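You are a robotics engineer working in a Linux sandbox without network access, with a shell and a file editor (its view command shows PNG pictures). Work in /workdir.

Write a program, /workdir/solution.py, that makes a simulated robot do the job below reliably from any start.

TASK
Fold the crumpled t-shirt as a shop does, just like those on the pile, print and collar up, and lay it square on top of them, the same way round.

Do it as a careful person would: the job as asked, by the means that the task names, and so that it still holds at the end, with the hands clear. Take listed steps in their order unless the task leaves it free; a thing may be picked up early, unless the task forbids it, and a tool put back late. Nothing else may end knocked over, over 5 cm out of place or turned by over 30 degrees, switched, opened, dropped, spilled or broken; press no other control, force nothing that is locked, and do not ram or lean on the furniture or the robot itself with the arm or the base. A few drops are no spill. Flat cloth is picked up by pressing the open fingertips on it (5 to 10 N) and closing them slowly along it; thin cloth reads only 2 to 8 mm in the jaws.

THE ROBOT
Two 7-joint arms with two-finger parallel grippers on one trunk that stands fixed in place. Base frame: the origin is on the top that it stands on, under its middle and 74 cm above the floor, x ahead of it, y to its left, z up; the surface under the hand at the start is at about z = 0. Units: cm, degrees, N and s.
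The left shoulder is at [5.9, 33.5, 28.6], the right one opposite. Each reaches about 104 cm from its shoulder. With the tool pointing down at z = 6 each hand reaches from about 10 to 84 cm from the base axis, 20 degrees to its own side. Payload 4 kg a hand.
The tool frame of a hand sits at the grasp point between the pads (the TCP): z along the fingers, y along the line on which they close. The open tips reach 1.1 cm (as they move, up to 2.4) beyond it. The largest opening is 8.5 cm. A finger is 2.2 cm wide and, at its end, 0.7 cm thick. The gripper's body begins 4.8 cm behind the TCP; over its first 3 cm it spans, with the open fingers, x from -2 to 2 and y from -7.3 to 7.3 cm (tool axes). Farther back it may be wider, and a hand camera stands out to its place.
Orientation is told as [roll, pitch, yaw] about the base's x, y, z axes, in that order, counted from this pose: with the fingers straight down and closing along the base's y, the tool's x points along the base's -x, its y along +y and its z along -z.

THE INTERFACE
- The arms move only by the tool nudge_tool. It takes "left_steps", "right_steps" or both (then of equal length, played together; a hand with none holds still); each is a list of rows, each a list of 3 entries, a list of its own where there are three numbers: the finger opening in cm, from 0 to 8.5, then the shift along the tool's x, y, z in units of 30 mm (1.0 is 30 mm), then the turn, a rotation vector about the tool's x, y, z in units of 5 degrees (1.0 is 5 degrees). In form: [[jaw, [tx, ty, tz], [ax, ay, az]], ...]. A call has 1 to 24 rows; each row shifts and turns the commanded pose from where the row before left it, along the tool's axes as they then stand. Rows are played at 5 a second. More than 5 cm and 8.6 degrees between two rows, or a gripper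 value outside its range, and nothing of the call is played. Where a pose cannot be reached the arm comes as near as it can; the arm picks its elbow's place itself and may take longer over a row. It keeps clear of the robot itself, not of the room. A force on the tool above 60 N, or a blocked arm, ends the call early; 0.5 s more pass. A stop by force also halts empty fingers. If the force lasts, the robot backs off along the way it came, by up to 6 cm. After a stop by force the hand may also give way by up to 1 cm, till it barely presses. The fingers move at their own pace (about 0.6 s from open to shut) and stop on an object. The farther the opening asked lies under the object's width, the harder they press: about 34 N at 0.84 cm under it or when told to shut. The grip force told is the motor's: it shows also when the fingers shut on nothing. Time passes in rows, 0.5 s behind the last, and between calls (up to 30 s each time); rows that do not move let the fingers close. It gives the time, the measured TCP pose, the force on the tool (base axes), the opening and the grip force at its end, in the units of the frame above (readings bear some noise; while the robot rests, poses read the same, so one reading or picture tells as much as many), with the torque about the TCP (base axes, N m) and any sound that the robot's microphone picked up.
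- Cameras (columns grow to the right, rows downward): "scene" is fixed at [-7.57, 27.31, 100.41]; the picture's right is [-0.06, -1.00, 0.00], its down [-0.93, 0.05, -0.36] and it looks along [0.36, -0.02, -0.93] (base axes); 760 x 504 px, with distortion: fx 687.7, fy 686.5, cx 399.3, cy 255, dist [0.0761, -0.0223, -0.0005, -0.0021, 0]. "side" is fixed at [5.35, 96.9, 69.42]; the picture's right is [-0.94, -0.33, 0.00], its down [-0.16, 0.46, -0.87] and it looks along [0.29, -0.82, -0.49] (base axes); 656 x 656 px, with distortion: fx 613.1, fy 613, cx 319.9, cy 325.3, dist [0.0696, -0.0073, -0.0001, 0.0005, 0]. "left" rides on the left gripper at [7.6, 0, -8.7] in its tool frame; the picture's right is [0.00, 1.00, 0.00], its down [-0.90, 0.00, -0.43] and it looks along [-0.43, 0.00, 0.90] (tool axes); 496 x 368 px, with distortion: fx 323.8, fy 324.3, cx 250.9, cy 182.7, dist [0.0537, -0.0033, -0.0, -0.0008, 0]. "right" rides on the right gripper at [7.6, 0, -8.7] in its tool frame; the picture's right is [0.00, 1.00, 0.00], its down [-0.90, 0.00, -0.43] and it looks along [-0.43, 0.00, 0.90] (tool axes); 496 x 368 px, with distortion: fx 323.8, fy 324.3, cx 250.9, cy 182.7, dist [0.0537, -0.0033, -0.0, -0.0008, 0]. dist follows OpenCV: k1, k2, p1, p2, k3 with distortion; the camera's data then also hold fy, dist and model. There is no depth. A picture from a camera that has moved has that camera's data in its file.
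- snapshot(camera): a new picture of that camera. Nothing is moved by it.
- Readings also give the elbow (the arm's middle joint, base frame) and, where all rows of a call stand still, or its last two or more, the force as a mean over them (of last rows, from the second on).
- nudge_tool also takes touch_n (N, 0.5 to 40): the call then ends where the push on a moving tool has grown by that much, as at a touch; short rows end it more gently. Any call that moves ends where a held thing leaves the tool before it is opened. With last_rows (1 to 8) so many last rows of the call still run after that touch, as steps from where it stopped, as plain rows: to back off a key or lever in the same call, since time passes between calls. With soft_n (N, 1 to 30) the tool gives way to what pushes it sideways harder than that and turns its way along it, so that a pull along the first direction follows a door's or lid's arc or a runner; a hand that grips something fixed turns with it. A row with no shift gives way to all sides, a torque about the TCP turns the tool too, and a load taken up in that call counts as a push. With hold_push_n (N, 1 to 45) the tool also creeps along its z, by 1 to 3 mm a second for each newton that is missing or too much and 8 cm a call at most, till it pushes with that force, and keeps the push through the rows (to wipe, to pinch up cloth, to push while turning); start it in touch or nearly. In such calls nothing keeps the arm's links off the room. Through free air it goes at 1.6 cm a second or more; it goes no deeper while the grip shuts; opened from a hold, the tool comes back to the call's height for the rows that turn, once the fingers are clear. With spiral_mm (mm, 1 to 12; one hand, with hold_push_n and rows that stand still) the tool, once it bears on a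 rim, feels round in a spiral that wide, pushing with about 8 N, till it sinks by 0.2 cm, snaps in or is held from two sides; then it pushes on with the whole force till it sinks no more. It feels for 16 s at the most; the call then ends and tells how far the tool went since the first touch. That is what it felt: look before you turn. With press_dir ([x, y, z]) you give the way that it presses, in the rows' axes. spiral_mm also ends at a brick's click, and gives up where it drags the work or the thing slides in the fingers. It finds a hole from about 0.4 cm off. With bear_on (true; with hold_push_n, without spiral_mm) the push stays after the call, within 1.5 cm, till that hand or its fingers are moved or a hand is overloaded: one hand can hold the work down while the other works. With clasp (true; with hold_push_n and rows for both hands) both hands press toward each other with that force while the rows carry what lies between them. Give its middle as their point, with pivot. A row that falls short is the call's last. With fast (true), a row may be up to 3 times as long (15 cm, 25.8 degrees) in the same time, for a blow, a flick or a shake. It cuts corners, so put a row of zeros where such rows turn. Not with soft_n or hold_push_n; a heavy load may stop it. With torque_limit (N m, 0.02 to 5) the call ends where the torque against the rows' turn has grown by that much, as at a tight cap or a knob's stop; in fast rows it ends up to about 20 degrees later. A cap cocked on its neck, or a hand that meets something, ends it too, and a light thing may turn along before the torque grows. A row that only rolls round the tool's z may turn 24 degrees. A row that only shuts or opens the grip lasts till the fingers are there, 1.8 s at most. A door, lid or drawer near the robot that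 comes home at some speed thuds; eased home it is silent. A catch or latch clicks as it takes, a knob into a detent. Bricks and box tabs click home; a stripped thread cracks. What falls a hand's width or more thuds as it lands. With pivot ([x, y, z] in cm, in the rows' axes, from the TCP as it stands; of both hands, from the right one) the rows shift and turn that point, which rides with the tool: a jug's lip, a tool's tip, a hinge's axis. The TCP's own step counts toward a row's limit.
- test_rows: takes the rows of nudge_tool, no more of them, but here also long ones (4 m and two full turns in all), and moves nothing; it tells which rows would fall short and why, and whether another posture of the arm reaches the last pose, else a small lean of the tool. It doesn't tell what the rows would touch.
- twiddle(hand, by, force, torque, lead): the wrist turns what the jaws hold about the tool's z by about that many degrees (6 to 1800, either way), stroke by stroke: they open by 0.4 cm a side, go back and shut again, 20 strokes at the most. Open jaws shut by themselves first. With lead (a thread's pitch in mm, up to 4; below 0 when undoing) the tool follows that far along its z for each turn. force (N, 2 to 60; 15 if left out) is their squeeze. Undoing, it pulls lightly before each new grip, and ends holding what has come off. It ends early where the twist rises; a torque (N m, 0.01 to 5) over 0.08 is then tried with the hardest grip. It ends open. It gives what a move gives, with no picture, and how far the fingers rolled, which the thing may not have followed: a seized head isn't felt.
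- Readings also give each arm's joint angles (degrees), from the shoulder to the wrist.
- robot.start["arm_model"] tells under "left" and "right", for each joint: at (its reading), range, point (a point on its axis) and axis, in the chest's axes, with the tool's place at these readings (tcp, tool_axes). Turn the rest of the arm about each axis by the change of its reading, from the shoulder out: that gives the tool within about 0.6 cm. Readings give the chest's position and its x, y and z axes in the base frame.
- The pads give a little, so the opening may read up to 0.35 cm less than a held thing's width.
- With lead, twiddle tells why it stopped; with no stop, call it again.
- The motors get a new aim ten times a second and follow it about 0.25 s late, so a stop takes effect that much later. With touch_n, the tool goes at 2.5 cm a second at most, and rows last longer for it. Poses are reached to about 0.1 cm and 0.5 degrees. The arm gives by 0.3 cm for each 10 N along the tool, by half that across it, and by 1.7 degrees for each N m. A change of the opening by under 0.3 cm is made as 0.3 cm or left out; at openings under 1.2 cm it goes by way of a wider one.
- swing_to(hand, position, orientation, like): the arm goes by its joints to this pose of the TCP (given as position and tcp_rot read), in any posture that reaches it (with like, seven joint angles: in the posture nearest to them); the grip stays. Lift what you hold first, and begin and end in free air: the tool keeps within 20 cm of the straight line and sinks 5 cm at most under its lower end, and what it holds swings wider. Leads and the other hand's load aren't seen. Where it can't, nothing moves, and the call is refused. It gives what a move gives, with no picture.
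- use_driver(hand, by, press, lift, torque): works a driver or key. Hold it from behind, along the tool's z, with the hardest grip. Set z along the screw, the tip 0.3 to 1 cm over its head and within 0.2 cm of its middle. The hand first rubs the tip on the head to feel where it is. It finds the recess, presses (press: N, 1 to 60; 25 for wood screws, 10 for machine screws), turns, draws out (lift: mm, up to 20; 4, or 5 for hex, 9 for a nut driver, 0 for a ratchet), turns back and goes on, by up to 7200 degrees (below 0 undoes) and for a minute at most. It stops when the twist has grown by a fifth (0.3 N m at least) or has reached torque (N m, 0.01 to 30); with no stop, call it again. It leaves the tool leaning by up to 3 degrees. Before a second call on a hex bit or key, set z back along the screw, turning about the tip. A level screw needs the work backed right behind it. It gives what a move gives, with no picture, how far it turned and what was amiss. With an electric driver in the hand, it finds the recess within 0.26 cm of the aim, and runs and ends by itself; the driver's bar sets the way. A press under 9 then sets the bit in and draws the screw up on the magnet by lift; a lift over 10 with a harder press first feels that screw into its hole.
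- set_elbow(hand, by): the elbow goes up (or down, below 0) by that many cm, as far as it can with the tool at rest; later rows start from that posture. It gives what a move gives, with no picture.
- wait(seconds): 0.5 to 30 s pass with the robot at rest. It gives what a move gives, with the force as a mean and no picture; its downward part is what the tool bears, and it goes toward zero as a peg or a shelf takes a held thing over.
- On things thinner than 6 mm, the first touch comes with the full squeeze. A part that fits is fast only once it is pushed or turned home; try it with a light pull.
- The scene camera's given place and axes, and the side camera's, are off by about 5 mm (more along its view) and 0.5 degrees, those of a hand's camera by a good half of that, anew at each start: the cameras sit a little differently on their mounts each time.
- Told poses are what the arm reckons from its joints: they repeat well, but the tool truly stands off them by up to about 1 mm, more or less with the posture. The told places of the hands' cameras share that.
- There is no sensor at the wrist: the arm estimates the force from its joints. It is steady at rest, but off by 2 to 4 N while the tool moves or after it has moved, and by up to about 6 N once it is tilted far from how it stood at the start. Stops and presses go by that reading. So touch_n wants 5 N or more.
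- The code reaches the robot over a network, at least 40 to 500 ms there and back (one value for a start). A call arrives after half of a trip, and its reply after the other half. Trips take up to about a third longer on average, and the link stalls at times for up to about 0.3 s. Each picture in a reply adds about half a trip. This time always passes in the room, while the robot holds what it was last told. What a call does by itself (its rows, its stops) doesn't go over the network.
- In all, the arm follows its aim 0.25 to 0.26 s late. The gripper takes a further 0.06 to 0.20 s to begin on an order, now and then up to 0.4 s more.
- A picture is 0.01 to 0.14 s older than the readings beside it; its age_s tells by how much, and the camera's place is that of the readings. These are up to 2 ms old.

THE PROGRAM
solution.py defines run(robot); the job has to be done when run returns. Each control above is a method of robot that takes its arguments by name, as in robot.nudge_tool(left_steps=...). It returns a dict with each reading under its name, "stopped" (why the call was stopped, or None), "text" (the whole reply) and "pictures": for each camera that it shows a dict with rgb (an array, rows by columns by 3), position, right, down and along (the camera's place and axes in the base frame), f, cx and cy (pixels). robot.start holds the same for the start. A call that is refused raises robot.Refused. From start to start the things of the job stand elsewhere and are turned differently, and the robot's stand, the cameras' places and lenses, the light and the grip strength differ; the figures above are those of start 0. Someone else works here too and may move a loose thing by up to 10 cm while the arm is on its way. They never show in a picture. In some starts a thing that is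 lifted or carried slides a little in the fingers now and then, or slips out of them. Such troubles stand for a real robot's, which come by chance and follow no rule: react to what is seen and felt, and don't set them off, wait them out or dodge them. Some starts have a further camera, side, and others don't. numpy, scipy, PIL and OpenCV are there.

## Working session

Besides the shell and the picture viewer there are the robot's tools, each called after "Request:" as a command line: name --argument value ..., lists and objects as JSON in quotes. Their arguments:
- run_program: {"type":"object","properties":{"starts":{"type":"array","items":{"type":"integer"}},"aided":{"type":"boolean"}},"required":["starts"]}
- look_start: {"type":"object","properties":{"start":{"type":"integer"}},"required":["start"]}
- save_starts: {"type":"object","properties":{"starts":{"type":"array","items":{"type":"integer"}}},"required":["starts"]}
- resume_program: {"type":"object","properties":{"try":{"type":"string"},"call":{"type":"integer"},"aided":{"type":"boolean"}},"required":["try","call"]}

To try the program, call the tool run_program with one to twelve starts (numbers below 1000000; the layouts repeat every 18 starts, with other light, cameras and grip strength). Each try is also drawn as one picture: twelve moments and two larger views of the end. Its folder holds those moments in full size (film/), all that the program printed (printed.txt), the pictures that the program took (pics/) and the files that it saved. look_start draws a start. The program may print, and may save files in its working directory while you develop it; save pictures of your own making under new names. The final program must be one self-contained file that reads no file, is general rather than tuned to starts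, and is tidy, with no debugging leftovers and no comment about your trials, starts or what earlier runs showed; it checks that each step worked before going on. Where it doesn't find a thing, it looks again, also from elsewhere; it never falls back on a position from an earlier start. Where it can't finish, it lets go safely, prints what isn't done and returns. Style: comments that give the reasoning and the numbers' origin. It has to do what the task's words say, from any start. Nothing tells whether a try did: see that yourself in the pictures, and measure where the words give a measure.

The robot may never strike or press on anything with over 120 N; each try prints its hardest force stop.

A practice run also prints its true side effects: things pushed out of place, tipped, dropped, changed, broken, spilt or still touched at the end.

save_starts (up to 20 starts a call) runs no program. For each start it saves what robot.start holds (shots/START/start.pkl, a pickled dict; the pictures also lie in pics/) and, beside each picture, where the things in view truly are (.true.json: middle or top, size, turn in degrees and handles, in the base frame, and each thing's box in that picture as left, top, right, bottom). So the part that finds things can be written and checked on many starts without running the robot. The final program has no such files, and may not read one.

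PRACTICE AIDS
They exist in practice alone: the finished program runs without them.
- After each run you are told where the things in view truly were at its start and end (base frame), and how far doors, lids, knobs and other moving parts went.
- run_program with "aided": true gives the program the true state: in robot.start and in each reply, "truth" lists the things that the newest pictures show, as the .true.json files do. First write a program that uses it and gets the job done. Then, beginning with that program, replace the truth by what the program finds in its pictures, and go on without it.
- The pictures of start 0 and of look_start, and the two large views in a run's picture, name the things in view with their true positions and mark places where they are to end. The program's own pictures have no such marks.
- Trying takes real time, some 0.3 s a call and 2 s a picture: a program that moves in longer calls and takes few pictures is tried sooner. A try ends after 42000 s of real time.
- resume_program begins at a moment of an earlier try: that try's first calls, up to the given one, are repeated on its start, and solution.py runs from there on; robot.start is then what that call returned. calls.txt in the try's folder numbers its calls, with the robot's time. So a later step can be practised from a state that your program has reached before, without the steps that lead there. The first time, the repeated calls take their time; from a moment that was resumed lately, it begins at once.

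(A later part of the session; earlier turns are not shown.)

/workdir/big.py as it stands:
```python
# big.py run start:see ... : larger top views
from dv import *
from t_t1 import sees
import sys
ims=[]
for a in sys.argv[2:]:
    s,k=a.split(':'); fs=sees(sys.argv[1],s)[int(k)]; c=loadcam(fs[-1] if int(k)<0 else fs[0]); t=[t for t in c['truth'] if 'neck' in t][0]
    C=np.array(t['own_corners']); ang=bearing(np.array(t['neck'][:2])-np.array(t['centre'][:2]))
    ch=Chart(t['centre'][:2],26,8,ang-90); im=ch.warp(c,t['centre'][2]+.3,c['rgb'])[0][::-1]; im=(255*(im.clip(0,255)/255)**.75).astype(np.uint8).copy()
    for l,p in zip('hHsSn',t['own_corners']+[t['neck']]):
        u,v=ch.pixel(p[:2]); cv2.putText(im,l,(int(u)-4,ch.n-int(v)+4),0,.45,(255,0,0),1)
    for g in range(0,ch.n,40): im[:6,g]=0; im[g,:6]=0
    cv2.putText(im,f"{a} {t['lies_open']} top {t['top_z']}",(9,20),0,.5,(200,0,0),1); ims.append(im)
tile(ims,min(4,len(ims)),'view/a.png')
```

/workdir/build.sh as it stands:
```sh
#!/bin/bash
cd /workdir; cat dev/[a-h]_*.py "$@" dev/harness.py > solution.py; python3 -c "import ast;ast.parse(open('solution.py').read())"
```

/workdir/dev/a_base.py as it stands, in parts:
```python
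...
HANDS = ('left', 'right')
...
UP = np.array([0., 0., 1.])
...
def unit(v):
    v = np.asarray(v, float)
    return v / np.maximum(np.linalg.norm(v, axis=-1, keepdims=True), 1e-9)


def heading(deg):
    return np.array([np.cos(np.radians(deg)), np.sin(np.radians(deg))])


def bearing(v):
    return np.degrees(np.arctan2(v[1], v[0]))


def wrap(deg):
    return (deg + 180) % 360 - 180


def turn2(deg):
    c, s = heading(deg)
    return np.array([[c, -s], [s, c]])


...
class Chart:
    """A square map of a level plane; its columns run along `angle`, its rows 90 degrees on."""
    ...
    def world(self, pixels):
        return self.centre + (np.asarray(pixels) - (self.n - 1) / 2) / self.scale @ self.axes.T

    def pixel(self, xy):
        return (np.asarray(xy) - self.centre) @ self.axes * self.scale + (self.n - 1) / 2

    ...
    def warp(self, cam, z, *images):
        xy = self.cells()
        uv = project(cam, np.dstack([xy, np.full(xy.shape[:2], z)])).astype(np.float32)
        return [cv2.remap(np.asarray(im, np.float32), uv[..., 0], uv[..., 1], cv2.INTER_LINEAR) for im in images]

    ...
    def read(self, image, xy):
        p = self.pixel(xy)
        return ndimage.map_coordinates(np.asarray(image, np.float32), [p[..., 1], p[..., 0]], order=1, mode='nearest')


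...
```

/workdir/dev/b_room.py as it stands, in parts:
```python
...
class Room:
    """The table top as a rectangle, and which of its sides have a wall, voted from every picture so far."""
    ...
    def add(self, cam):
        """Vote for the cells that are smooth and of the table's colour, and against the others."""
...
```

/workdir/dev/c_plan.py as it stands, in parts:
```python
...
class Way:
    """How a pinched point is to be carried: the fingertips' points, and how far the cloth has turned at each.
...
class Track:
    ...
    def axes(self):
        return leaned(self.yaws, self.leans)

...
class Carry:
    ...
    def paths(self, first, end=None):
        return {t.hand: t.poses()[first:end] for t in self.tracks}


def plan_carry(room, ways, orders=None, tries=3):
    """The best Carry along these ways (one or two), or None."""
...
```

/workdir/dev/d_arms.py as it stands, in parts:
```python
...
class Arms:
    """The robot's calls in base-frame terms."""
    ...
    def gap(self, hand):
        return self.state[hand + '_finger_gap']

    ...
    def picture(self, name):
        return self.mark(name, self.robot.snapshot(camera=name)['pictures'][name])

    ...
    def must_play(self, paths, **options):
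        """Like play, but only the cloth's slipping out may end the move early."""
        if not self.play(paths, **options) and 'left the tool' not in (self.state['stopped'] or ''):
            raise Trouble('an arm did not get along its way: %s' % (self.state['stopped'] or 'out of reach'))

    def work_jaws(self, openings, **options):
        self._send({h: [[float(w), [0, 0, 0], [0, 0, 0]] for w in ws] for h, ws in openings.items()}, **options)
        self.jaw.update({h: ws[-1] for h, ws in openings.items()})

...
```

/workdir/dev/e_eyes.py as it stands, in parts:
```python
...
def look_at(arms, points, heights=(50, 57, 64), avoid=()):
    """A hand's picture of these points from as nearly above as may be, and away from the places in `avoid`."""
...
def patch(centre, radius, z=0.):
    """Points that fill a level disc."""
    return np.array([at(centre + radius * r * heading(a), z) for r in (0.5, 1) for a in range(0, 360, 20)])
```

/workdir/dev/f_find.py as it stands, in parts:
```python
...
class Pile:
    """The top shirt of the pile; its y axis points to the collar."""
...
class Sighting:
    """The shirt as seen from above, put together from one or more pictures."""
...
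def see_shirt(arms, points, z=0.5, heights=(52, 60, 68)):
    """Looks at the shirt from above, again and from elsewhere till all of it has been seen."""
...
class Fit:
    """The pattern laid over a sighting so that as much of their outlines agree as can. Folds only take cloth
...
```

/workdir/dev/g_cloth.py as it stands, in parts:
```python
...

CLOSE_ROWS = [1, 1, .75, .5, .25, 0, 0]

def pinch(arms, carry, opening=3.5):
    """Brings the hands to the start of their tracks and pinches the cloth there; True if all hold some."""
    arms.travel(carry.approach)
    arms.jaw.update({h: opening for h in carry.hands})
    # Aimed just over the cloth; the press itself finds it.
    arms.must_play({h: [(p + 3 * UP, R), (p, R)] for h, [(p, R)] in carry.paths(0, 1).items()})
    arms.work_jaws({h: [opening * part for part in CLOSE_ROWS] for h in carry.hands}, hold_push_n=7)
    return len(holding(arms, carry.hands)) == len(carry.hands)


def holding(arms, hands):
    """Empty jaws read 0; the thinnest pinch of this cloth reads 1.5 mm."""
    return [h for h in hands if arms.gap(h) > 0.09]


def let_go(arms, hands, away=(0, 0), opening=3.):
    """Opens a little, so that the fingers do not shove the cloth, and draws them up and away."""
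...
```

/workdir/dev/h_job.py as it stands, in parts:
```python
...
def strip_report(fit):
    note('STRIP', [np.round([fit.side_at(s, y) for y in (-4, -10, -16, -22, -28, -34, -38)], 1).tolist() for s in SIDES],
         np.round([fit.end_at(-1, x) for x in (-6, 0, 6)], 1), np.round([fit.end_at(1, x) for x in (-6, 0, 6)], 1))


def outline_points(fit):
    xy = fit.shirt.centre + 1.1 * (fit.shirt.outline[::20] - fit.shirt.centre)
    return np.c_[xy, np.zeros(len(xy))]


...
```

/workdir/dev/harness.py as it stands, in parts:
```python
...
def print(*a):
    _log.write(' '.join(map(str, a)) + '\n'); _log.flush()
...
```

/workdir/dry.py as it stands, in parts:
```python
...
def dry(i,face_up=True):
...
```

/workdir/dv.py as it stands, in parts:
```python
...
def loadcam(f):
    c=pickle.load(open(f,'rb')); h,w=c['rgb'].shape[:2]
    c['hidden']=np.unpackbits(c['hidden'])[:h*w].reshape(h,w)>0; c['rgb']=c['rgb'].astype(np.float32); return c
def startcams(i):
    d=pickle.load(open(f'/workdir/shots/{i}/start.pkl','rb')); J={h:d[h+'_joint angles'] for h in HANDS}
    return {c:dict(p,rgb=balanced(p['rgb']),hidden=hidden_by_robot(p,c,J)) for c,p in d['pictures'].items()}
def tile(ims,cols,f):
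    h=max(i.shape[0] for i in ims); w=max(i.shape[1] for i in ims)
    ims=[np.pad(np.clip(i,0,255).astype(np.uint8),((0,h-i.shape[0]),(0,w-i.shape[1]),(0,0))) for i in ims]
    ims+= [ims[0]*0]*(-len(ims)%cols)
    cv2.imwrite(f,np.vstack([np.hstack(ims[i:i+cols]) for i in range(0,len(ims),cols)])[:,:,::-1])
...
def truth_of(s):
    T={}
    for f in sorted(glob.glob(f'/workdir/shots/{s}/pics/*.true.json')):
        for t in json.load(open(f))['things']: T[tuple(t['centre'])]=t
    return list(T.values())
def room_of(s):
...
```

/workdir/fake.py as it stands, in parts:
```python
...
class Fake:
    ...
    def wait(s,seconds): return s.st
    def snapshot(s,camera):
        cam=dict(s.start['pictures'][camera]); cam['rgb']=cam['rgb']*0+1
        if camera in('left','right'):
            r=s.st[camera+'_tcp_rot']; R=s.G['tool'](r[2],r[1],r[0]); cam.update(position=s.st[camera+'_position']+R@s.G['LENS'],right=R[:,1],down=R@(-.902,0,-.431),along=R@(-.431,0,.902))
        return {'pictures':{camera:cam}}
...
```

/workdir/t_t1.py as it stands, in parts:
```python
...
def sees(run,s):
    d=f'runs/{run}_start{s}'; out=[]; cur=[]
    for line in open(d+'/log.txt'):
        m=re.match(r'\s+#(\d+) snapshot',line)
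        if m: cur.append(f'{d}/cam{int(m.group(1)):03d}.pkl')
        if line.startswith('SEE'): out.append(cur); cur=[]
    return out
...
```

View /workdir/view/a.png

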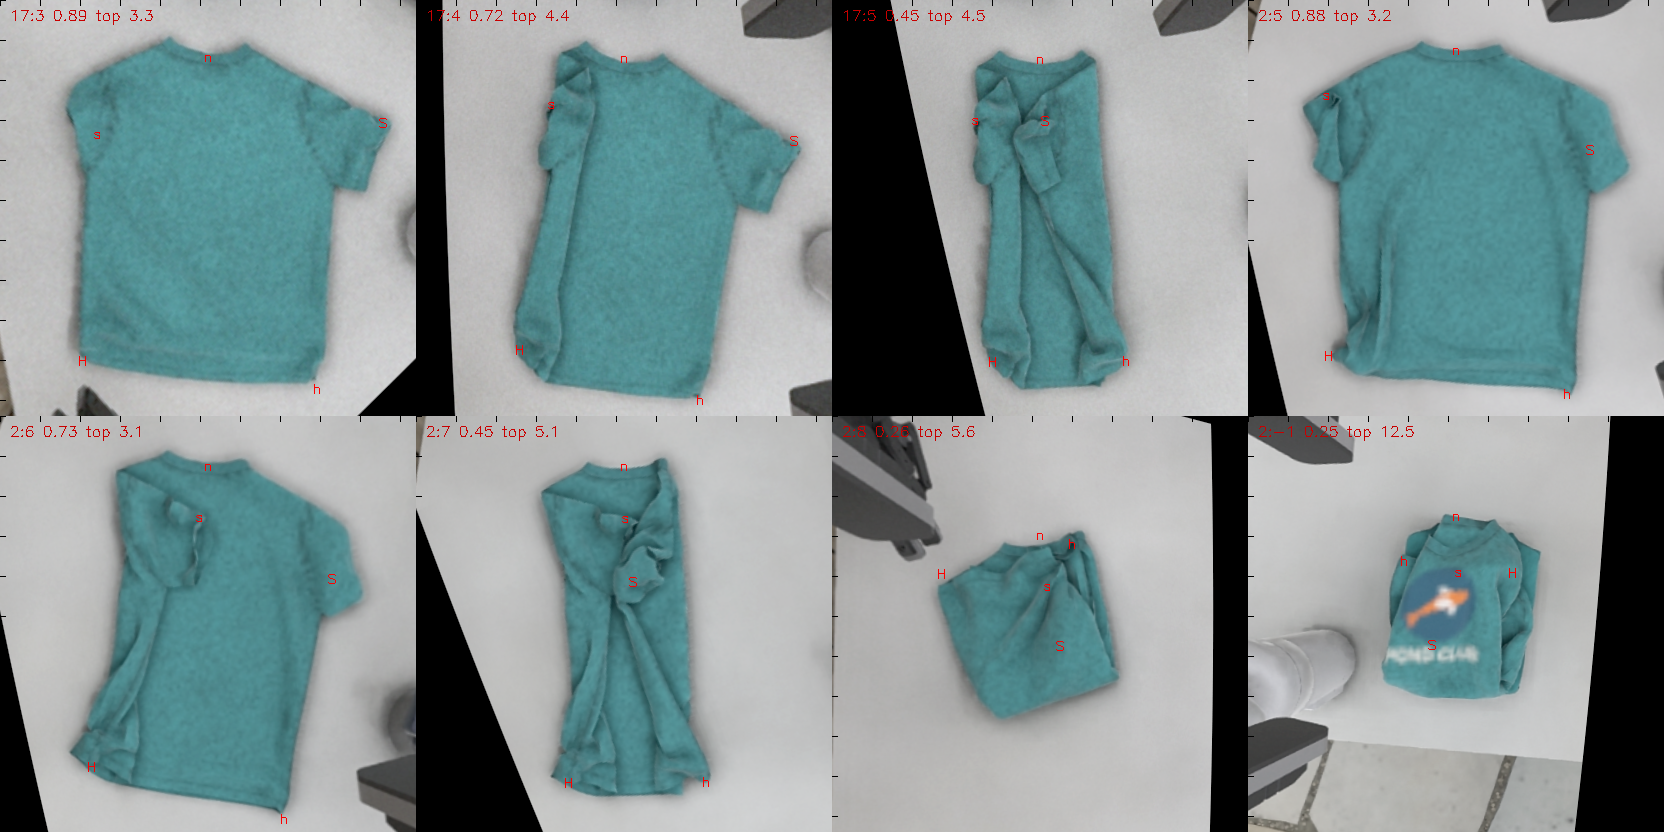

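```bash
cd /workdir && sed -n '/^SEE 3/,/^SEE 4/p' runs/009_start7/log.txt | grep -v "swing_to\|truth\|snapshot" | cut -c1-200 | sed -n 6,26p; cat > pinches.py <<'E'
import sys,re,glob
for d in sorted(glob.glob(f'runs/{sys.argv[1]}_start*')):
    L=open(d+'/log.txt').read().splitlines(); out=[]; tp=0; rp=0
    for i,l in enumerate(L):
        m=re.search(r't=([\d.]+) real=(\d+)',l)
        if m and 'hold_push_n' in l:
            g=[re.search(r'F \[.*, (.*)\] gap (\S+) (\S+)',x) for x in L[i+1:i+4]]
            out.append('%.0fs:'%(float(m[1])-tp)+'/'.join('%s(%.0f,F%.0f)'%(x[2],float(x[3]),float(x[1])) for x in g if x))
        if m: tp=float(m[1]); rp=m[2]
    print(d[5:],rp,' '.join(out))
E
python3 pinches.py 009; which gcc g++ cc clang; grep -n "SEE 3" -B4 runs/009_start17/log.txt | cut -c1-100; grep -n "SEE 6" -B3 runs/009_start5/log.txt | cut -c1-100
```

```text
   #44 nudge_tool {'left_steps': 3, 'right_steps': 3} t=144.3 real=1299 
        left [26.48, 35.63, 2.75] [0.0, -16.1, -132.1] F [-0.3, -1.1, 4.6] gap 3.52 0.0 q [-22, 34, -3, 138, -16, 23, -14]
        right [26.78, 10.01, 2.77] [0.2, -15.9, -27.4] F [-0.3, 1.2, -1.1] gap 3.48 0.0 q [76, 46, 2, 98, 21, 41, 62]
   #45 nudge_tool {'left_steps': 4, 'right_steps': 4, 'hold_push_n': 7} t=151.4 real=1404 
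        left [26.55, 35.63, 2.84] [0.3, -15.9, -132.4] F [1.9, -1.8, 7.0] gap 0.4 23.3 q [-22, 34, -3, 138, -16, 23, -14]
        right [26.96, 10.06, 2.67] [0.5, -15.7, -27.5] F [-0.9, 1.3, 5.9] gap 0.4 4.4 q [75, 46, 2, 98, 22, 41, 62]
   #46 nudge_tool {'left_steps': 21, 'right_steps': 21} t=156.3 real=1463 
        left [40.62, 52.6, 45.03] [-8.1, 13.7, 149.2] F [0.6, -0.9, 0.0] gap 0.4 22.9 q [-27, 2, 10, 81, -10, 85, 67]
        right [19.27, 45.4, 43.93] [-15.9, 45.1, -111.8] F [-2.3, 0.4, -4.2] gap 0.36 3.0 q [77, 38, 1, 46, -14, 50, 3]
   #47 nudge_tool {'left_steps': 3, 'right_steps': 3, 'touch_n': 5} t=158.5 real=1485 stopped in row 3 (right hand): the force on the tool changed by as much as was asked; the commanded pose now lies 
      !! stopped in row 3 (right hand): the force on the tool changed by as much as was asked; the commanded pose now lies on the row's line, as far along as the tool got
        left [43.43, 53.03, 45.25] [-18.0, 16.0, 147.5] F [1.4, -1.0, -0.6] gap 0.4 22.7 q [-25, -2, 8, 86, -6, 72, 63]
        right [17.13, 44.25, 44.53] [-31.0, 41.1, -116.9] F [-3.2, 0.5, -3.4] gap 0.0 18.8 q [69, 38, -8, 47, -24, 54, 9]
        right [30.11, -33.05, 39.01] [-0.3, 0.0, 179.9] F [-0.3, 1.7, -2.4] gap 0.0 19.0 q [3, -10, 3, 100, 0, 90, 0]
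   #49 nudge_tool {'left_steps': 12} t=165.7 real=1550 
        left [46.3, 55.15, 7.39] [0.0, 0.4, 149.9] F [0.3, 0.4, -0.1] gap 0.4 22.7 q [-26, 37, 5, 102, -5, 41, 64]
   #50 nudge_tool {'left_steps': 1} t=167.0 real=1568 
        left [46.28, 55.23, 7.36] [0.3, -0.1, 149.9] F [0.8, 0.7, 1.2] gap 3.0 0.1 q [-26, 37, 5, 102, -5, 41, 64]
   #51 nudge_tool {'left_steps': 2} t=168.2 real=1581 
        left [46.28, 55.23, 13.38] [0.2, 0.0, 149.9] F [0.6, -0.5, 0.4] gap 3.0 0.1 q [-25, 31, 6, 98, -4, 50, 63]
held False 26.62404098989239
009_start0 2465 7s:0.87(5,F7) 7s:0.84(4,F6)/0.84(5,F7) 8s:0.59(27,F8)/0.87(4,F7) 7s:0.81(4,F7)/0.81(6,F7) 3s:0.43(26,F7)/0.43(27,F7) 3s:0.31(23,F7)/0.43(27,F6) 3s:0.31(23,F7)/0.25(34,F7)
009_start12 2383 3s:0.64(19,F7) 7s:0.8(6,F7)/0.72(19,F7) 3s:0.28(23,F6)/0.56(18,F7) 8s:0.76(2,F9)/0.8(3,F9) 8s:0.76(3,F8)/0.36(16,F7) 8s:0.24(23,F8)/0.72(3,F9) 8s:0.76(3,F8)/0.32(15,F7)
009_start15 2412 8s:0.84(3,F7) 3s:0.41(23,F7)/0.49(15,F7) 3s:0.55(14,F6)/0.32(23,F6) 8s:0.41(14,F7)/0.32(11,F7) 3s:0.55(17,F8)/0.41(21,F7) 7s:0.49(24,F7)/0.61(12,F7) 8s:0.84(4,F7)/0.43(18,F6)
009_start17 1576 6s:0.76(8,F7) 7s:0.4(29,F6)/0.8(5,F7) 2s:0.28(35,F7)/0.2(26,F7) 7s:0.84(4,F7)/0.72(4,F7) 2s:0.32(27,F6)/0.32(34,F9) 2s:0.0(26,F2) 2s:0.0(28,F1) 2s:0.0(28,F1)
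009_start2 2684 7s:0.76(11,F7) 7s:0.72(4,F6)/0.6(18,F7) 6s:0.24(18,F6)/0.68(6,F8) 2s:0.32(26,F9)/0.4(30,F7) 6s:0.32(25,F7)/0.68(6,F7) 6s:0.24(24,F8)/0.6(4,F7) 7s:0.68(4,F7)/0.52(23,F7) 7s:0.88(4,F7)/0.16(30,F7) 3s:0.52(18,F6)
009_start23 0 
009_start3 2684 7s:0.84(6,F6) 7s:0.88(3,F7)/0.84(5,F7) 7s:0.84(6,F7)/0.79(5,F7) 8s:0.88(3,F7)/0.77(4,F7) 8s:0.73(3,F7)/0.77(4,F7) 8s:0.77(3,F8)/0.79(3,F7) 8s:0.24(16,F8)/0.77(4,F7)
009_start4 2547 7s:0.77(10,F8) 7s:0.68(10,F7)/0.77(13,F7) 8s:0.65(8,F7)/0.59(10,F8) 7s:0.44(6,F8)/0.59(12,F7) 7s:0.44(6,F7)/0.27(5,F8) 7s:0.59(10,F9)/0.59(8,F7) 7s:0.44(6,F9)/0.36(25,F7)
009_start5 2448 7s:0.68(8,F7) 6s:0.72(7,F7)/0.72(9,F7) 7s:0.68(30,F7)/0.72(5,F7) 6s:0.68(9,F7)/0.72(4,F8) 2s:0.23(36,F9)/0.42(36,F7) 2s:0.3(32,F11)/0.34(36,F7) 7s:0.72(7,F7)/0.46(23,F7)
009_start6 2766 8s:0.76(8,F7) 7s:0.48(34,F7)/0.88(6,F7) 8s:0.24(29,F7)/0.76(5,F7) 8s:0.68(7,F8)/0.24(42,F6) 8s:0.88(5,F7)/0.32(37,F7) 8s:0.68(5,F7)/0.44(42,F7) 3s:0.24(29,F6)/0.4(42,F7)
009_start7 2548 7s:0.68(11,F8) 7s:0.36(23,F7)/0.76(12,F7) 7s:0.36(6,F7)/0.76(10,F7) 7s:0.4(23,F7)/0.4(4,F6) 7s:0.36(4,F6) 8s:0.36(3,F8)/0.36(22,F7) 7s:0.36(23,F7)/0.68(11,F7)
009_start9 2640 3s:0.72(18,F7) 8s:0.84(4,F7)/0.88(6,F7) 2s:0.64(18,F6)/0.56(16,F7) 8s:0.76(3,F7)/0.84(5,F7) 8s:0.56(17,F7)/0.84(4,F7) 8s:0.84(3,F7)/0.4(23,F7) 8s:0.8(7,F7)/0.24(16,F7)
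135-   #43 nudge_tool {'right_steps': 1} t=142.1 real=1159 
136-        right [34.59, 7.59, 56.76] [7.5, 28.7, -56.9] F [0.9, -1.5, -0.4] gap 8.53 0.0 q [36, 21
137-        truth [[25.4, 48.1, 0.2], [53.6, 39.1, 0.3], [46.2, 11.6, 0.1], [11.0, 17.0, 1.2]] [30.9
138-   #44 snapshot {'camera': 'right'} t=None real=1159 
139:SEE 3 area 1305 blue 0 [0.89, [[25.4, 48.1, 0.2], [53.6, 39.1, 0.3], [46.2, 11.6, 0.1], [11.0, 1
269-        right [30.81, 5.87, 57.4] [-0.1, 17.4, -120.3] F [0.0, 2.2, 1.1] gap 8.51 0.0 q [56, 15,
270-        truth [[18.3, -8.7, 1.8], [47.2, -7.4, 1.2], [57.0, 18.3, 0.5], [15.2, 17.6, 0.8]] [33.9
271-   #80 snapshot {'camera': 'right'} t=None real=2128 
272:SEE 6 area 1287 blue 44 [0.85, [[18.3, -8.7, 1.8], [47.2, -7.4, 1.2], [57.0, 18.3, 0.5], [15.2, which: no gcc in (/usr/local/sbin:/usr/local/bin:/usr/sbin:/usr/bin:/sbin:/bin)
which: no g++ in (/usr/local/sbin:/usr/local/bin:/usr/sbin:/usr/bin:/sbin:/bin)
which: no cc in (/usr/local/sbin:/usr/local/bin:/usr/sbin:/usr/bin:/sbin:/bin)
which: no clang in (/usr/local/sbin:/usr/local/bin:/usr/sbin:/usr/bin:/sbin:/bin)
```

```bash
cd /workdir && python3 - <<'E'
import re,glob
for d in sorted(glob.glob('runs/009_start*')):
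    L=open(d+'/log.txt').read().splitlines(); cur={}; out=[]
    for l in L:
        if 'hold_push_n' in l: cur={'left':[],'right':[]}; out+= [cur['left'],cur['right']]
        m=re.match(r'\s+(left|right) .* gap (\S+) (\S+)',l)
        if m and cur:
            if float(m[2])>2 and cur.get(m[1]): cur[m[1]]=[]
            elif float(m[2])<2: cur[m[1]].append('%.2f(%.0f)'%(float(m[2]),float(m[3])))
    print(d[14:],' | '.join('>'.join(o[:4]) for o in out if o and int(o[0].split('(')[1][:-1])<7)[:330])
E
```

```text
0 0.87(5)>0.84(4)>0.84(4)>0.84(3) | 0.84(4)>0.43(27)>0.43(27)>0.43(27) | 0.84(5)>0.53(30)>0.53(31)>0.53(30) | 0.87(4)>0.43(26)>0.43(26)>0.43(26) | 0.81(4)>0.43(32)>0.43(32)>0.43(31) | 0.81(6)>0.43(32)>0.43(32)>0.43(32)
12 0.80(6)>0.68(3)>0.76(5)>0.72(4) | 0.76(2)>0.24(18)>0.24(18)>0.24(18) | 0.80(3)>0.32(20)>0.32(20)>0.32(20) | 0.76(3)>0.40(23)>0.44(23)>0.40(23) | 0.72(3)>0.36(22)>0.36(22)>0.36(22) | 0.76(3)>0.44(23)>0.44(23)>0.44(23)
15 0.84(3)>0.32(19)>0.32(19)>0.32(19) | 0.84(4)>0.49(23)>0.49(24)>0.49(23)
17 0.80(5)>0.48(34)>0.48(34)>0.48(34) | 0.84(4)>0.36(25) | 0.72(4)>0.40(34)
2 0.72(4)>0.40(30)>0.40(30)>0.40(29) | 0.68(6)>0.64(5)>0.68(6)>0.64(4) | 0.68(6)>0.56(4)>0.56(4)>0.56(4) | 0.60(4)>0.32(30) | 0.68(4)>0.32(30) | 0.88(4)>0.48(25)
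23 
3 0.84(6)>0.79(5)>0.79(5)>0.79(5) | 0.88(3)>0.48(21)>0.48(21)>0.48(21) | 0.84(5)>0.77(3)>0.79(5)>0.77(4) | 0.84(6)>0.48(26)>0.48(26)>0.48(26) | 0.79(5)>0.40(26)>0.40(26)>0.40(26) | 0.88(3)>0.44(22)>0.44(22)>0.44(23) | 0.77(4)>0.48(26)>0.48(26)>0.48(26) | 0.73(3)>0.44(26)>0.44(26)>0.44(26) | 0.77(4)>0.40(26)>0.40(26)>0.40(25) | 0.7
4 0.44(6)>0.41(5)>0.44(6)>0.41(5) | 0.44(6)>0.41(6)>0.44(6)>0.41(6) | 0.27(5)>0.24(5)>0.27(5)>0.24(4) | 0.44(6)>0.41(6)>0.41(5)>0.41(5)
5 0.72(5)>0.34(36)>0.34(36)>0.34(36) | 0.72(4)>0.46(36)>0.46(36)>0.46(36)
6 0.88(6)>0.52(36)>0.52(36)>0.52(37) | 0.76(5)>0.44(40)>0.44(40)>0.44(40) | 0.88(5)>0.40(32)>0.40(32)>0.40(31) | 0.68(5)>0.40(42)>0.40(41)>0.40(42)
7 0.36(6)>0.36(5)>0.36(6)>0.32(4) | 0.40(4)>0.36(3)>0.00(19)>0.00(19) | 0.36(4)>0.24(23)>0.24(22)>0.24(23) | 0.36(3)>0.32(3)>0.20(23)>0.20(23)
9 0.84(4)>0.44(22)>0.44(22)>0.44(22) | 0.88(6)>0.72(2)>0.80(4)>0.76(3) | 0.76(3)>0.44(20)>0.44(21)>0.44(20) | 0.84(5)>0.52(23)>0.52(23)>0.52(23) | 0.84(4)>0.44(20)>0.44(20)>0.44(19) | 0.84(3)>0.44(21)>0.48(20)>0.44(20)
```

```bash
cd /workdir
cat > mkres.py <<'E'
from dv import *
import sys
run,s=sys.argv[1],int(sys.argv[2]); room=Room()
for c in list(startcams(s).values())+[loadcam(f) for f in sorted(glob.glob(f'runs/{run}_start{s}/cam*.pkl'))]: room.add(c); room.fit()
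t=max([t for t in truth_of(s) if 'folded' in t['name']],key=lambda t:t['centre'][2])
D={k:getattr(room,k) for k in('angle','axes','lo','hi','corners','sides','back','walls')}
open('dev/r_state.py','w').write('''

from numpy import array
ROOM=%r
def note(*a): print(*a)
_n = [0]
def tr(arms): return [t for t in arms.robot.truth or [] if 'neck' in t]
def look(arms, points, z=0.5, **options):
    shirt = see_shirt(arms, points, z, **options); t = tr(arms)
    print('SEE', _n[0], 'area %%.0f blue %%.0f' %% (shirt.area, shirt.blue.sum() / 16), t and [t[0][k] for k in ('lies_open', 'own_corners', 'neck', 'top_z')]); _n[0] += 1
    return shirt
def resumed(robot):
    Room.add=lambda s,c:None; Room.fit=lambda s:None
    room=Room(); room.__dict__.update(ROOM); room.pile=Pile(np.array(%r)-2.25*heading(%r),%r,6.2)
    pics={h:robot.snapshot(camera=h)['pictures'][h] for h in HANDS}
    robot.start=dict(robot.start,pictures=pics); arms=Arms(robot,room)
    arms.state=robot.wait(seconds=0.5); arms.jaw={h:min(8.5,round(arms.gap(h),1)) if arms.gap(h)>1.2 else 0 for h in HANDS}
    return room,arms
'''%(D,t['centre'][:2],t['yaw']+90,t['yaw']+90))
E
python3 mkres.py 009 17
python3 - <<'E'
p='/workdir/dev/g_cloth.py'; s=open(p).read()
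s=s.replace("CLOSE_ROWS = [1, 1, .75, .5, .25, 0, 0]","CLOSE_ROWS = [1, 1, 1, .75, .5, .25, 0]")
s=s.replace("""hold_push_n=7)
""","""hold_push_n=7)
    weak = [h for h in holding(arms, carry.hands) if arms.state[h + '_finger_force'] < 12]
    if weak:
        arms.work_jaws({h: [0.35, 0] for h in weak})
""")
open(p,'w').write(s)
E
cat > dev/y1.py <<'E'
def tuck_ways(points, out, profile, lean, level=0., taut=0.2, play=15):
    profile = np.array(profile, float); n = heading(out); k = len(profile)
    wish = np.interp(np.arange(k), (k - 6, k - 2), (0, lean))[:, None] * n
    return [Way(np.c_[p + profile[:, :1] * n + (np.arange(k) > 0)[:, None] * taut * unit(p - np.mean(points, 0)), profile[:, 1] + level * (np.arange(k) > 0)], 0, out, play, wish) for p in points]
def peek(arms):
    arms.picture('scene')
def tuck(arms, carry, out, stops=(), opening=3.5):
    print('PLAN', carry.hands, 'strain %.1f slack %.1f' % (carry.strain, carry.slack), [t.leans[[0, -1]].round().tolist() for t in carry.tracks])
    print('pinch', pinch(arms, carry, opening))
    cuts = [1, *stops, None]
    for a, b in zip(cuts, cuts[1:]):
        arms.must_play(carry.paths(a, b), stride=3)
        for h in carry.hands: arms.picture(h)
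    let_go(arms, carry.hands, 1.5 * heading(out), 2.2)
def run(robot):
    room, arms = resumed(robot)
    fit = Fit(look(arms, patch(np.array([35., 26.]), 27)))
    for side, drag in ((1, 4), (-1, 2)):
        out = fit.collar - 90 * side
        profile = [(0, .5), (-1.5, 3), (-5, 7), (-9, 12), (-13.5, 17), (-10, 13), (-7 + drag * .3, 9.5), (-4 + drag * .6, 6), (-1.5 + drag * .8, 3.5), (drag - .8, 2), (drag - .8, 1.2)]
        carry = plan_carry(room, tuck_ways(fit.world([(side * 9.4, -3.8), (side * 9.4, -38.3)]), out, profile, 25))
        tuck(arms, carry, out, (5, 8))
        fit.neck = fit.neck + drag * heading(out)
        fit = Fit(look(arms, outline_points(fit), 1.), fit); strip_report(fit)
E
./build.sh dev/r_state.py dev/y1.py; head -c 1500 runs/009_start17/calls.txt | tail -5; grep -n "^4[2-5]" runs/009_start17/calls.txt | cut -c1-150
```

```text
70 225.7 s swing_to
71 226.9 s nudge_tool
72 228.5 s nudge_tool
73 229.7 s nudge_tool
74 231.642:42 140.9 s swing_to
43:43 142.1 s nudge_tool
44:44 142.2 s snapshot
45:45 154.8 s swing_to
```

Request:
resume_program --try "009_start17" --call 43 --aided true

```text
start 17: the program ran to its end; ended at 214 s after 43 calls; force stops 0; side effects: none; picture: runs/010_start17/film.png
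truly, at the start (base frame, cm): teal t-shirt middle [15.7, 9.0, 2.6], its own corners (two of the hem, then the upper outer ends) [[17.4, 8.0, 0.1], [15.0, 14.3, 0.1], [13.5, 18.2, 0.5], [21.0, 0.6, 0.1]], the middle of its top edge [17.6, 20.3, 0.1], 24% lying open; folded teal t-shirt middle [25.5, -15.4, 5.2], turned -65.0 degrees; folded teal t-shirt middle [25.4, -15.9, 3.1], turned -64.0 degrees; folded teal t-shirt middle [26.2, -16.1, 1.0], turned -67.0 degrees
truly, at the end (base frame, cm): teal t-shirt middle [32.4, 24.2, 0.8], its own corners (two of the hem, then the upper outer ends) [[29.8, 48.3, 0.3], [44.0, 43.0, 0.2], [28.7, 13.1, 1.2], [29.2, 13.8, 0.3]], the middle of its top edge [29.7, 5.3, 0.2], 56% lying open
```

```bash
cd /workdir; cat > show.py <<'E'
# show.py RUN START [cols]: log digest + top views of each SEE + raw pictures taken in between
from dv import *
from t_t1 import sees
import sys,re
run,s=sys.argv[1:3]; d=f'runs/{run}_start{s}'; ims=[]; raw=[]; last=None; pend=[]
for line in open(d+'/log.txt'):
    m=re.match(r'\s+#(\d+) snapshot',line)
    if m and glob.glob(f'{d}/cam{int(m[1]):03d}.pkl'): pend.append(f'{d}/cam{int(m[1]):03d}.pkl')
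    if line.startswith('SEE'):
        c=loadcam(pend.pop()); t=[t for t in c['truth'] if 'neck' in t]; raw+=pend; pend=[]
        if not t: continue
        t=t[0]; ang=bearing(np.array(t['neck'][:2])-np.array(t['centre'][:2]))
        ch=Chart(t['centre'][:2],25,7,ang-90); im=ch.warp(c,t['centre'][2]+.3,c['rgb'])[0][::-1]; im=(255*(im.clip(0,255)/255)**.75).astype(np.uint8).copy()
        for l,p in zip('hHsSn',t['own_corners']+[t['neck']]):
            u,v=ch.pixel(p[:2]); cv2.putText(im,l,(int(u)-4,ch.n-int(v)+4),0,.45,(255,0,0),1)
        for g in range(0,ch.n,35): im[:6,g]=0; im[g,:6]=0
        cv2.putText(im,f"{line.split()[1]} open {t['lies_open']} top {t['top_z']}",(9,20),0,.5,(200,0,0),1); ims.append(im)
    if not line.startswith('   '): print(line.strip()[:230])
    elif '!!' in line: print(line.strip()[:160])
raw+=pend
if len(sys.argv)>3: raw=[raw[int(i)] for i in sys.argv[3].split(',') if i]
for f in raw:
    c=loadcam(f); im=cv2.resize(c['rgb'],(350,int(350*c['rgb'].shape[0]/c['rgb'].shape[1])),interpolation=cv2.INTER_AREA); im=(255*(im.clip(0,255)/255)**.75).astype(np.uint8).copy()
    cv2.putText(im,f[-7:-4]+c['name'],(5,15),0,.5,(200,0,0),1); ims.append(im)
tile(ims,min(5,len(ims)),'view/a.png'); print(line[:80] if 0 else re.findall(r'real=\d+',open(d+'/log.txt').read())[-1])
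E
python3 show.py 010 17; grep -A2 "hold_push\|_steps': 2[,}]" runs/010_start17/log.txt | cut -c1-120 | head -24
```

```text
SEE 0 area 1311 blue 0 [0.89, [[25.4, 48.1, 0.2], [53.6, 39.1, 0.3], [46.2, 11.6, 0.1], [11.0, 17.0, 1.2]], [30.9, 4.7, 0.2], 3.3]
PLAN ['right', 'left'] strain 1.7 slack 1.1 [[[-0.0, -0.0], [-16.0, 0.0]], [[2.0, 8.0], [0.0, 16.0]]]
pinch True
SEE 1 area 1048 blue 0 [0.72, [[28.9, 48.3, 1.3], [49.5, 41.4, 0.7], [43.7, 13.1, 0.1], [28.4, 13.6, 0.4]], [27.2, 5.7, 0.2], 3.3]
STRIP [[18.0, 18.9, 16.8, 16.2, 16.1, 16.0, 15.4], [9.1, 8.9, 8.9, 9.2, 9.4, 9.3, 9.1]] [-41.  -41.6 -42.1] [ 1.2 -0.3  0.4]
PLAN ['right', 'left'] strain 0.4 slack 2.6 [[[-0.0, -0.0], [16.0, 0.0]], [[-0.0, -0.0], [16.0, 0.0]]]
pinch True
SEE 2 area 811 blue 0 [0.56, [[29.8, 48.3, 0.3], [44.0, 43.0, 0.2], [28.7, 13.1, 1.2], [29.2, 13.8, 0.3]], [29.7, 5.3, 0.2], 2.9]
STRIP [[3.0, 3.0, 3.3, 3.8, 3.9, 4.1, 4.4], [16.0, 15.8, 15.6, 15.8, 16.1, 16.2, 16.5]] [-20.  -41.3 -41.6] [-20.    1.5  -0.4]
real=1076
   #10 nudge_tool {'right_steps': 7, 'left_steps': 7, 'hold_push_n': 7} t=170.9 real=858 
        left [29.66, 44.33, 2.73] [-0.3, -8.1, -102.2] F [-2.1, 1.4, 7.3] gap 0.36 24.4 q [-34, 33, -2, 135, -14, 19, -3
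        right [22.29, 10.5, 2.62] [0.0, 0.1, -102.4] F [1.2, 1.4, 5.5] gap 0.56 4.7 q [68, 43, -2, 103, 2, 35, 6]
--
   #11 nudge_tool {'right_steps': 2} t=173.0 real=884 
        right [22.31, 10.53, 2.75] [0.1, 0.1, -102.4] F [1.2, 1.1, -1.2] gap 0.32 34.5 q [68, 43, -2, 102, 2, 35, 6]
        truth [[28.2, 48.2, 0.2], [52.5, 40.3, 0.8], [46.1, 11.8, 0.1], [11.3, 16.7, 1.4]] [30.0, 4.9, 0.3] 0.86 3.4
--
   #29 nudge_tool {'right_steps': 7, 'left_steps': 7, 'hold_push_n': 7} t=200.2 real=999 
        left [43.54, 41.71, 2.62] [0.4, 0.2, -102.2] F [1.2, 2.2, 7.5] gap 0.36 30.6 q [-13, 37, 1, 119, -2, 24, -63]
        right [36.06, 8.04, 2.62] [-0.1, 0.2, -102.3] F [0.7, -0.6, 7.1] gap 0.32 34.5 q [52, 46, -2, 93, 2, 40, 23]
```

View /workdir/view/a.png

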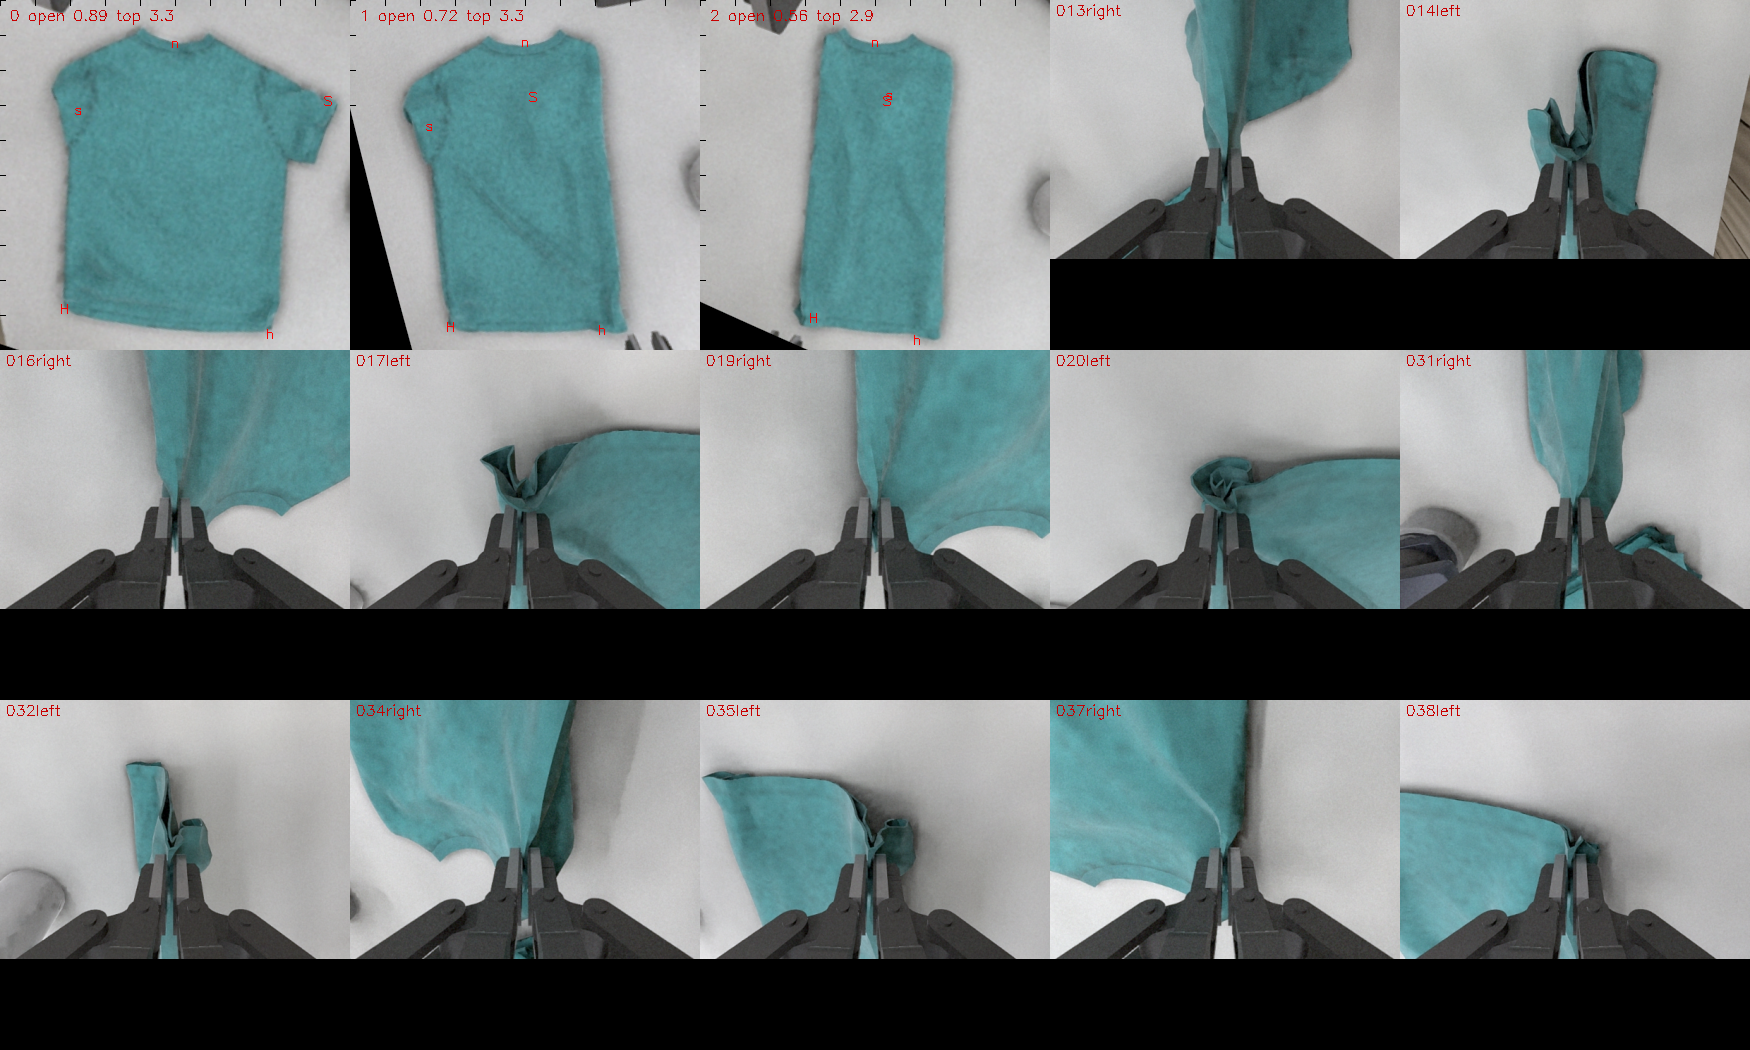

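```bash
cd /workdir && tail -3 runs/010_start17/calls.txt
cat > dev/y2.py <<'E'
class Strip:
    def __init__(self, shirt, collar):
        self.shirt = shirt
        for _ in range(2):
            self.axes = turn2(collar - 90); p = (shirt.outline - shirt.centre) @ self.axes
            lo, hi = p[:, 1].min(), p[:, 1].max(); mid = (p[:, 1] > lo + 3) & (p[:, 1] < hi - 5)
            L = [np.polyfit(p[mid & (s * p[:, 0] > 0), 1], p[mid & (s * p[:, 0] > 0), 0], 1) for s in (-1, 1)]
            collar -= np.degrees(np.mean([l[0] for l in L]))
        self.collar, self.width, self.length = collar, L[1][1] - L[0][1], hi - lo
        self.origin = shirt.centre + np.array([(L[0][1] + L[1][1]) / 2, hi - 1]) @ self.axes.T
        print('STRIP collar %.1f width %.1f length %.1f taper %.1f' % (collar, self.width, self.length, np.degrees(L[1][0] - L[0][0])), self.origin.round(1))
    def world(self, xy): return self.origin + np.asarray(xy, float) @ self.axes.T
def carry_ways(points, out, end, toward, level, depth=23, drag=2., lean=25, low=1.6, z0=0.8, play=0, long_way=False):
    points = np.array(points); middle = points.mean(0); n = heading(toward); turn = wrap(toward - out); turn -= 360 * np.sign(turn) * long_way
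    top = end - n * (depth + drag - 2); H = level + depth + 2.5
    keys = np.array([[*middle, z0, 0], [*middle, 5, 0], [*(0.9 * middle + 0.1 * top), H - 2, 0.1], [*top, H, 1], [*(top + n * 1), level + depth - 1.5, 1],
                     [*(top + n * 5), level + depth - 4, 1], [*(end - 3 * n), level + low + 2, 1], [*end, level + low, 1]])
    steps = np.array([0, 1, 4, 8, 9, 10, 14, 15]); index = np.arange(16)
    rows = np.array([np.interp(index, steps, c) for c in keys.T]).T
    wish = np.interp(index, (10, 14), (0, lean))[:, None] * n
    return [Way(np.c_[rows[:, :2] + np.array([turn2(turn * r) @ (p - middle) for r in rows[:, 3]]), rows[:, 2]], turn * rows[:, 3], out, play, wish) for p in points]
def do_carry(arms, carry, toward, stops=(8, 12), opening=3.5):
    print('PLAN', carry.hands, 'strain %.1f slack %.1f' % (carry.strain, carry.slack), [t.leans[[0, -1]].round().tolist() for t in carry.tracks])
    print('pinch', pinch(arms, carry, opening), [arms.gap(h) for h in carry.hands])
    cuts = [1, *stops, None]
    for a, b in zip(cuts, cuts[1:]):
        arms.must_play(carry.paths(a, b), stride=3)
        arms.picture('scene'); arms.picture('side')
    let_go(arms, carry.hands, 1.5 * heading(toward), 2.2)
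def final(arms):
    room = arms.room
    look_at(arms, patch(room.pile.centre, 14, room.pile.top + 2), heights=(38, 44))
    print('SEE end', [{k: v for k, v in t.items() if k in ('centre', 'size', 'yaw', 'top_z', 'corners', 'neck')} for t in arms.robot.truth][:2])
    arms.picture('side')
E
cat > dev/y3.py <<'E'
def run(robot):
    room, arms = resumed(robot)
    strip = Strip(look(arms, patch(np.array([33., 25.]), 23), 1.), -100)
    pile = room.pile
    ways = carry_ways(strip.world([(0, -22)]), strip.collar + 180, pile.world((0, -10.3)), pile.collar + 180, pile.top)
    do_carry(arms, plan_carry(room, ways), pile.collar + 180, opening=4.5)
    final(arms)
E
./build.sh dev/r_state.py dev/y2.py dev/y3.py; python3 - <<'E'
from dv import *
exec(open('dev/r_state.py').read()); exec(open('dev/y2.py').read())
room=Room(); room.__dict__.update(ROOM); room.pile=room_of(17)[0].pile; pile=room.pile
c=loadcam(sorted(glob.glob('runs/010_start17/cam*.pkl'))[-1]); strip=Strip(Sighting(room,[c],np.array([33,25.]),1.),-100)
for xs in((0,),(-6,6)):
  for lw in (0,1):
    c=plan_carry(room,carry_ways(strip.world([(x,-22) for x in xs]), strip.collar + 180, pile.world((0, -10.3)), pile.collar + 180, pile.top,long_way=lw)); print(xs,lw,c and (c.hands,c.strain,c.slack))
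E
```

```text
84 212.3 s swing_to
85 213.7 s nudge_tool
86 213.8 s snapshot
STRIP collar -102.1 width 19.3 length 43.4 taper -3.2 [27.7  5.2]
(0,) 0 (['right'], np.float64(2.679902619916899), np.float64(0.8232742999734846))
(0,) 1 (['right'], np.float64(3.126081178386262), np.float64(0.8232742999734846))
(-6, 6) 0 None
(-6, 6) 1 None
```

Request:
resume_program --try "010_start17" --call 85 --aided true

```text
start 17: the program ran to its end; ended at 248 s after 24 calls; force stops 0; side effects: none; picture: runs/011_start17/film.png
truly, at the start (base frame, cm): teal t-shirt middle [15.7, 9.0, 2.6], its own corners (two of the hem, then the upper outer ends) [[17.4, 8.0, 0.1], [15.0, 14.3, 0.1], [13.5, 18.2, 0.5], [21.0, 0.6, 0.1]], the middle of its top edge [17.6, 20.3, 0.1], 24% lying open; folded teal t-shirt middle [25.5, -15.4, 5.2], turned -65.0 degrees; folded teal t-shirt middle [25.4, -15.9, 3.1], turned -64.0 degrees; folded teal t-shirt middle [26.2, -16.1, 1.0], turned -67.0 degrees
truly, at the end (base frame, cm): teal t-shirt middle [26.1, -14.8, 8.0], its own corners (two of the hem, then the upper outer ends) [[34.3, -22.5, 7.1], [27.0, -9.4, 6.5], [32.1, -3.1, 2.5], [34.2, -17.6, 6.3]], the middle of its top edge [30.9, -9.7, 6.7], 28% lying open; folded teal t-shirt middle [25.5, -15.4, 5.2], turned -65.0 degrees; folded teal t-shirt middle [25.4, -15.9, 3.1], turned -64.0 degrees; folded teal t-shirt middle [26.2, -16.1, 1.0], turned -67.0 degrees
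```

```bash
cd /workdir; python3 show.py 011 17
```

```text
SEE 0 area 811 blue 0 [0.56, [[29.8, 48.3, 0.3], [44.0, 43.0, 0.2], [28.7, 13.1, 1.2], [29.2, 13.8, 0.3]], [29.7, 5.3, 0.2], 2.9]
STRIP collar -102.1 width 19.3 length 43.4 taper -3.3 [27.7  5.2]
PLAN ['right'] strain 2.7 slack 0.8 [[[-0.0, 0.0], [-8.0, 24.0]]]
pinch True [0.32]
SEE end [{'centre': [26.1, -14.8, 8.0], 'corners': [[31.7, -2.6, 3.0], [16.2, -9.5, 6.7], [16.9, -23.2, 7.9], [38.6, -21.3, 8.0]], 'top_z': 11.2, 'neck': [30.9, -9.7, 6.7]}, {'centre': [25.5, -15.4, 5.2], 'size': [18.9, 22.9, 2.1]
real=499
```

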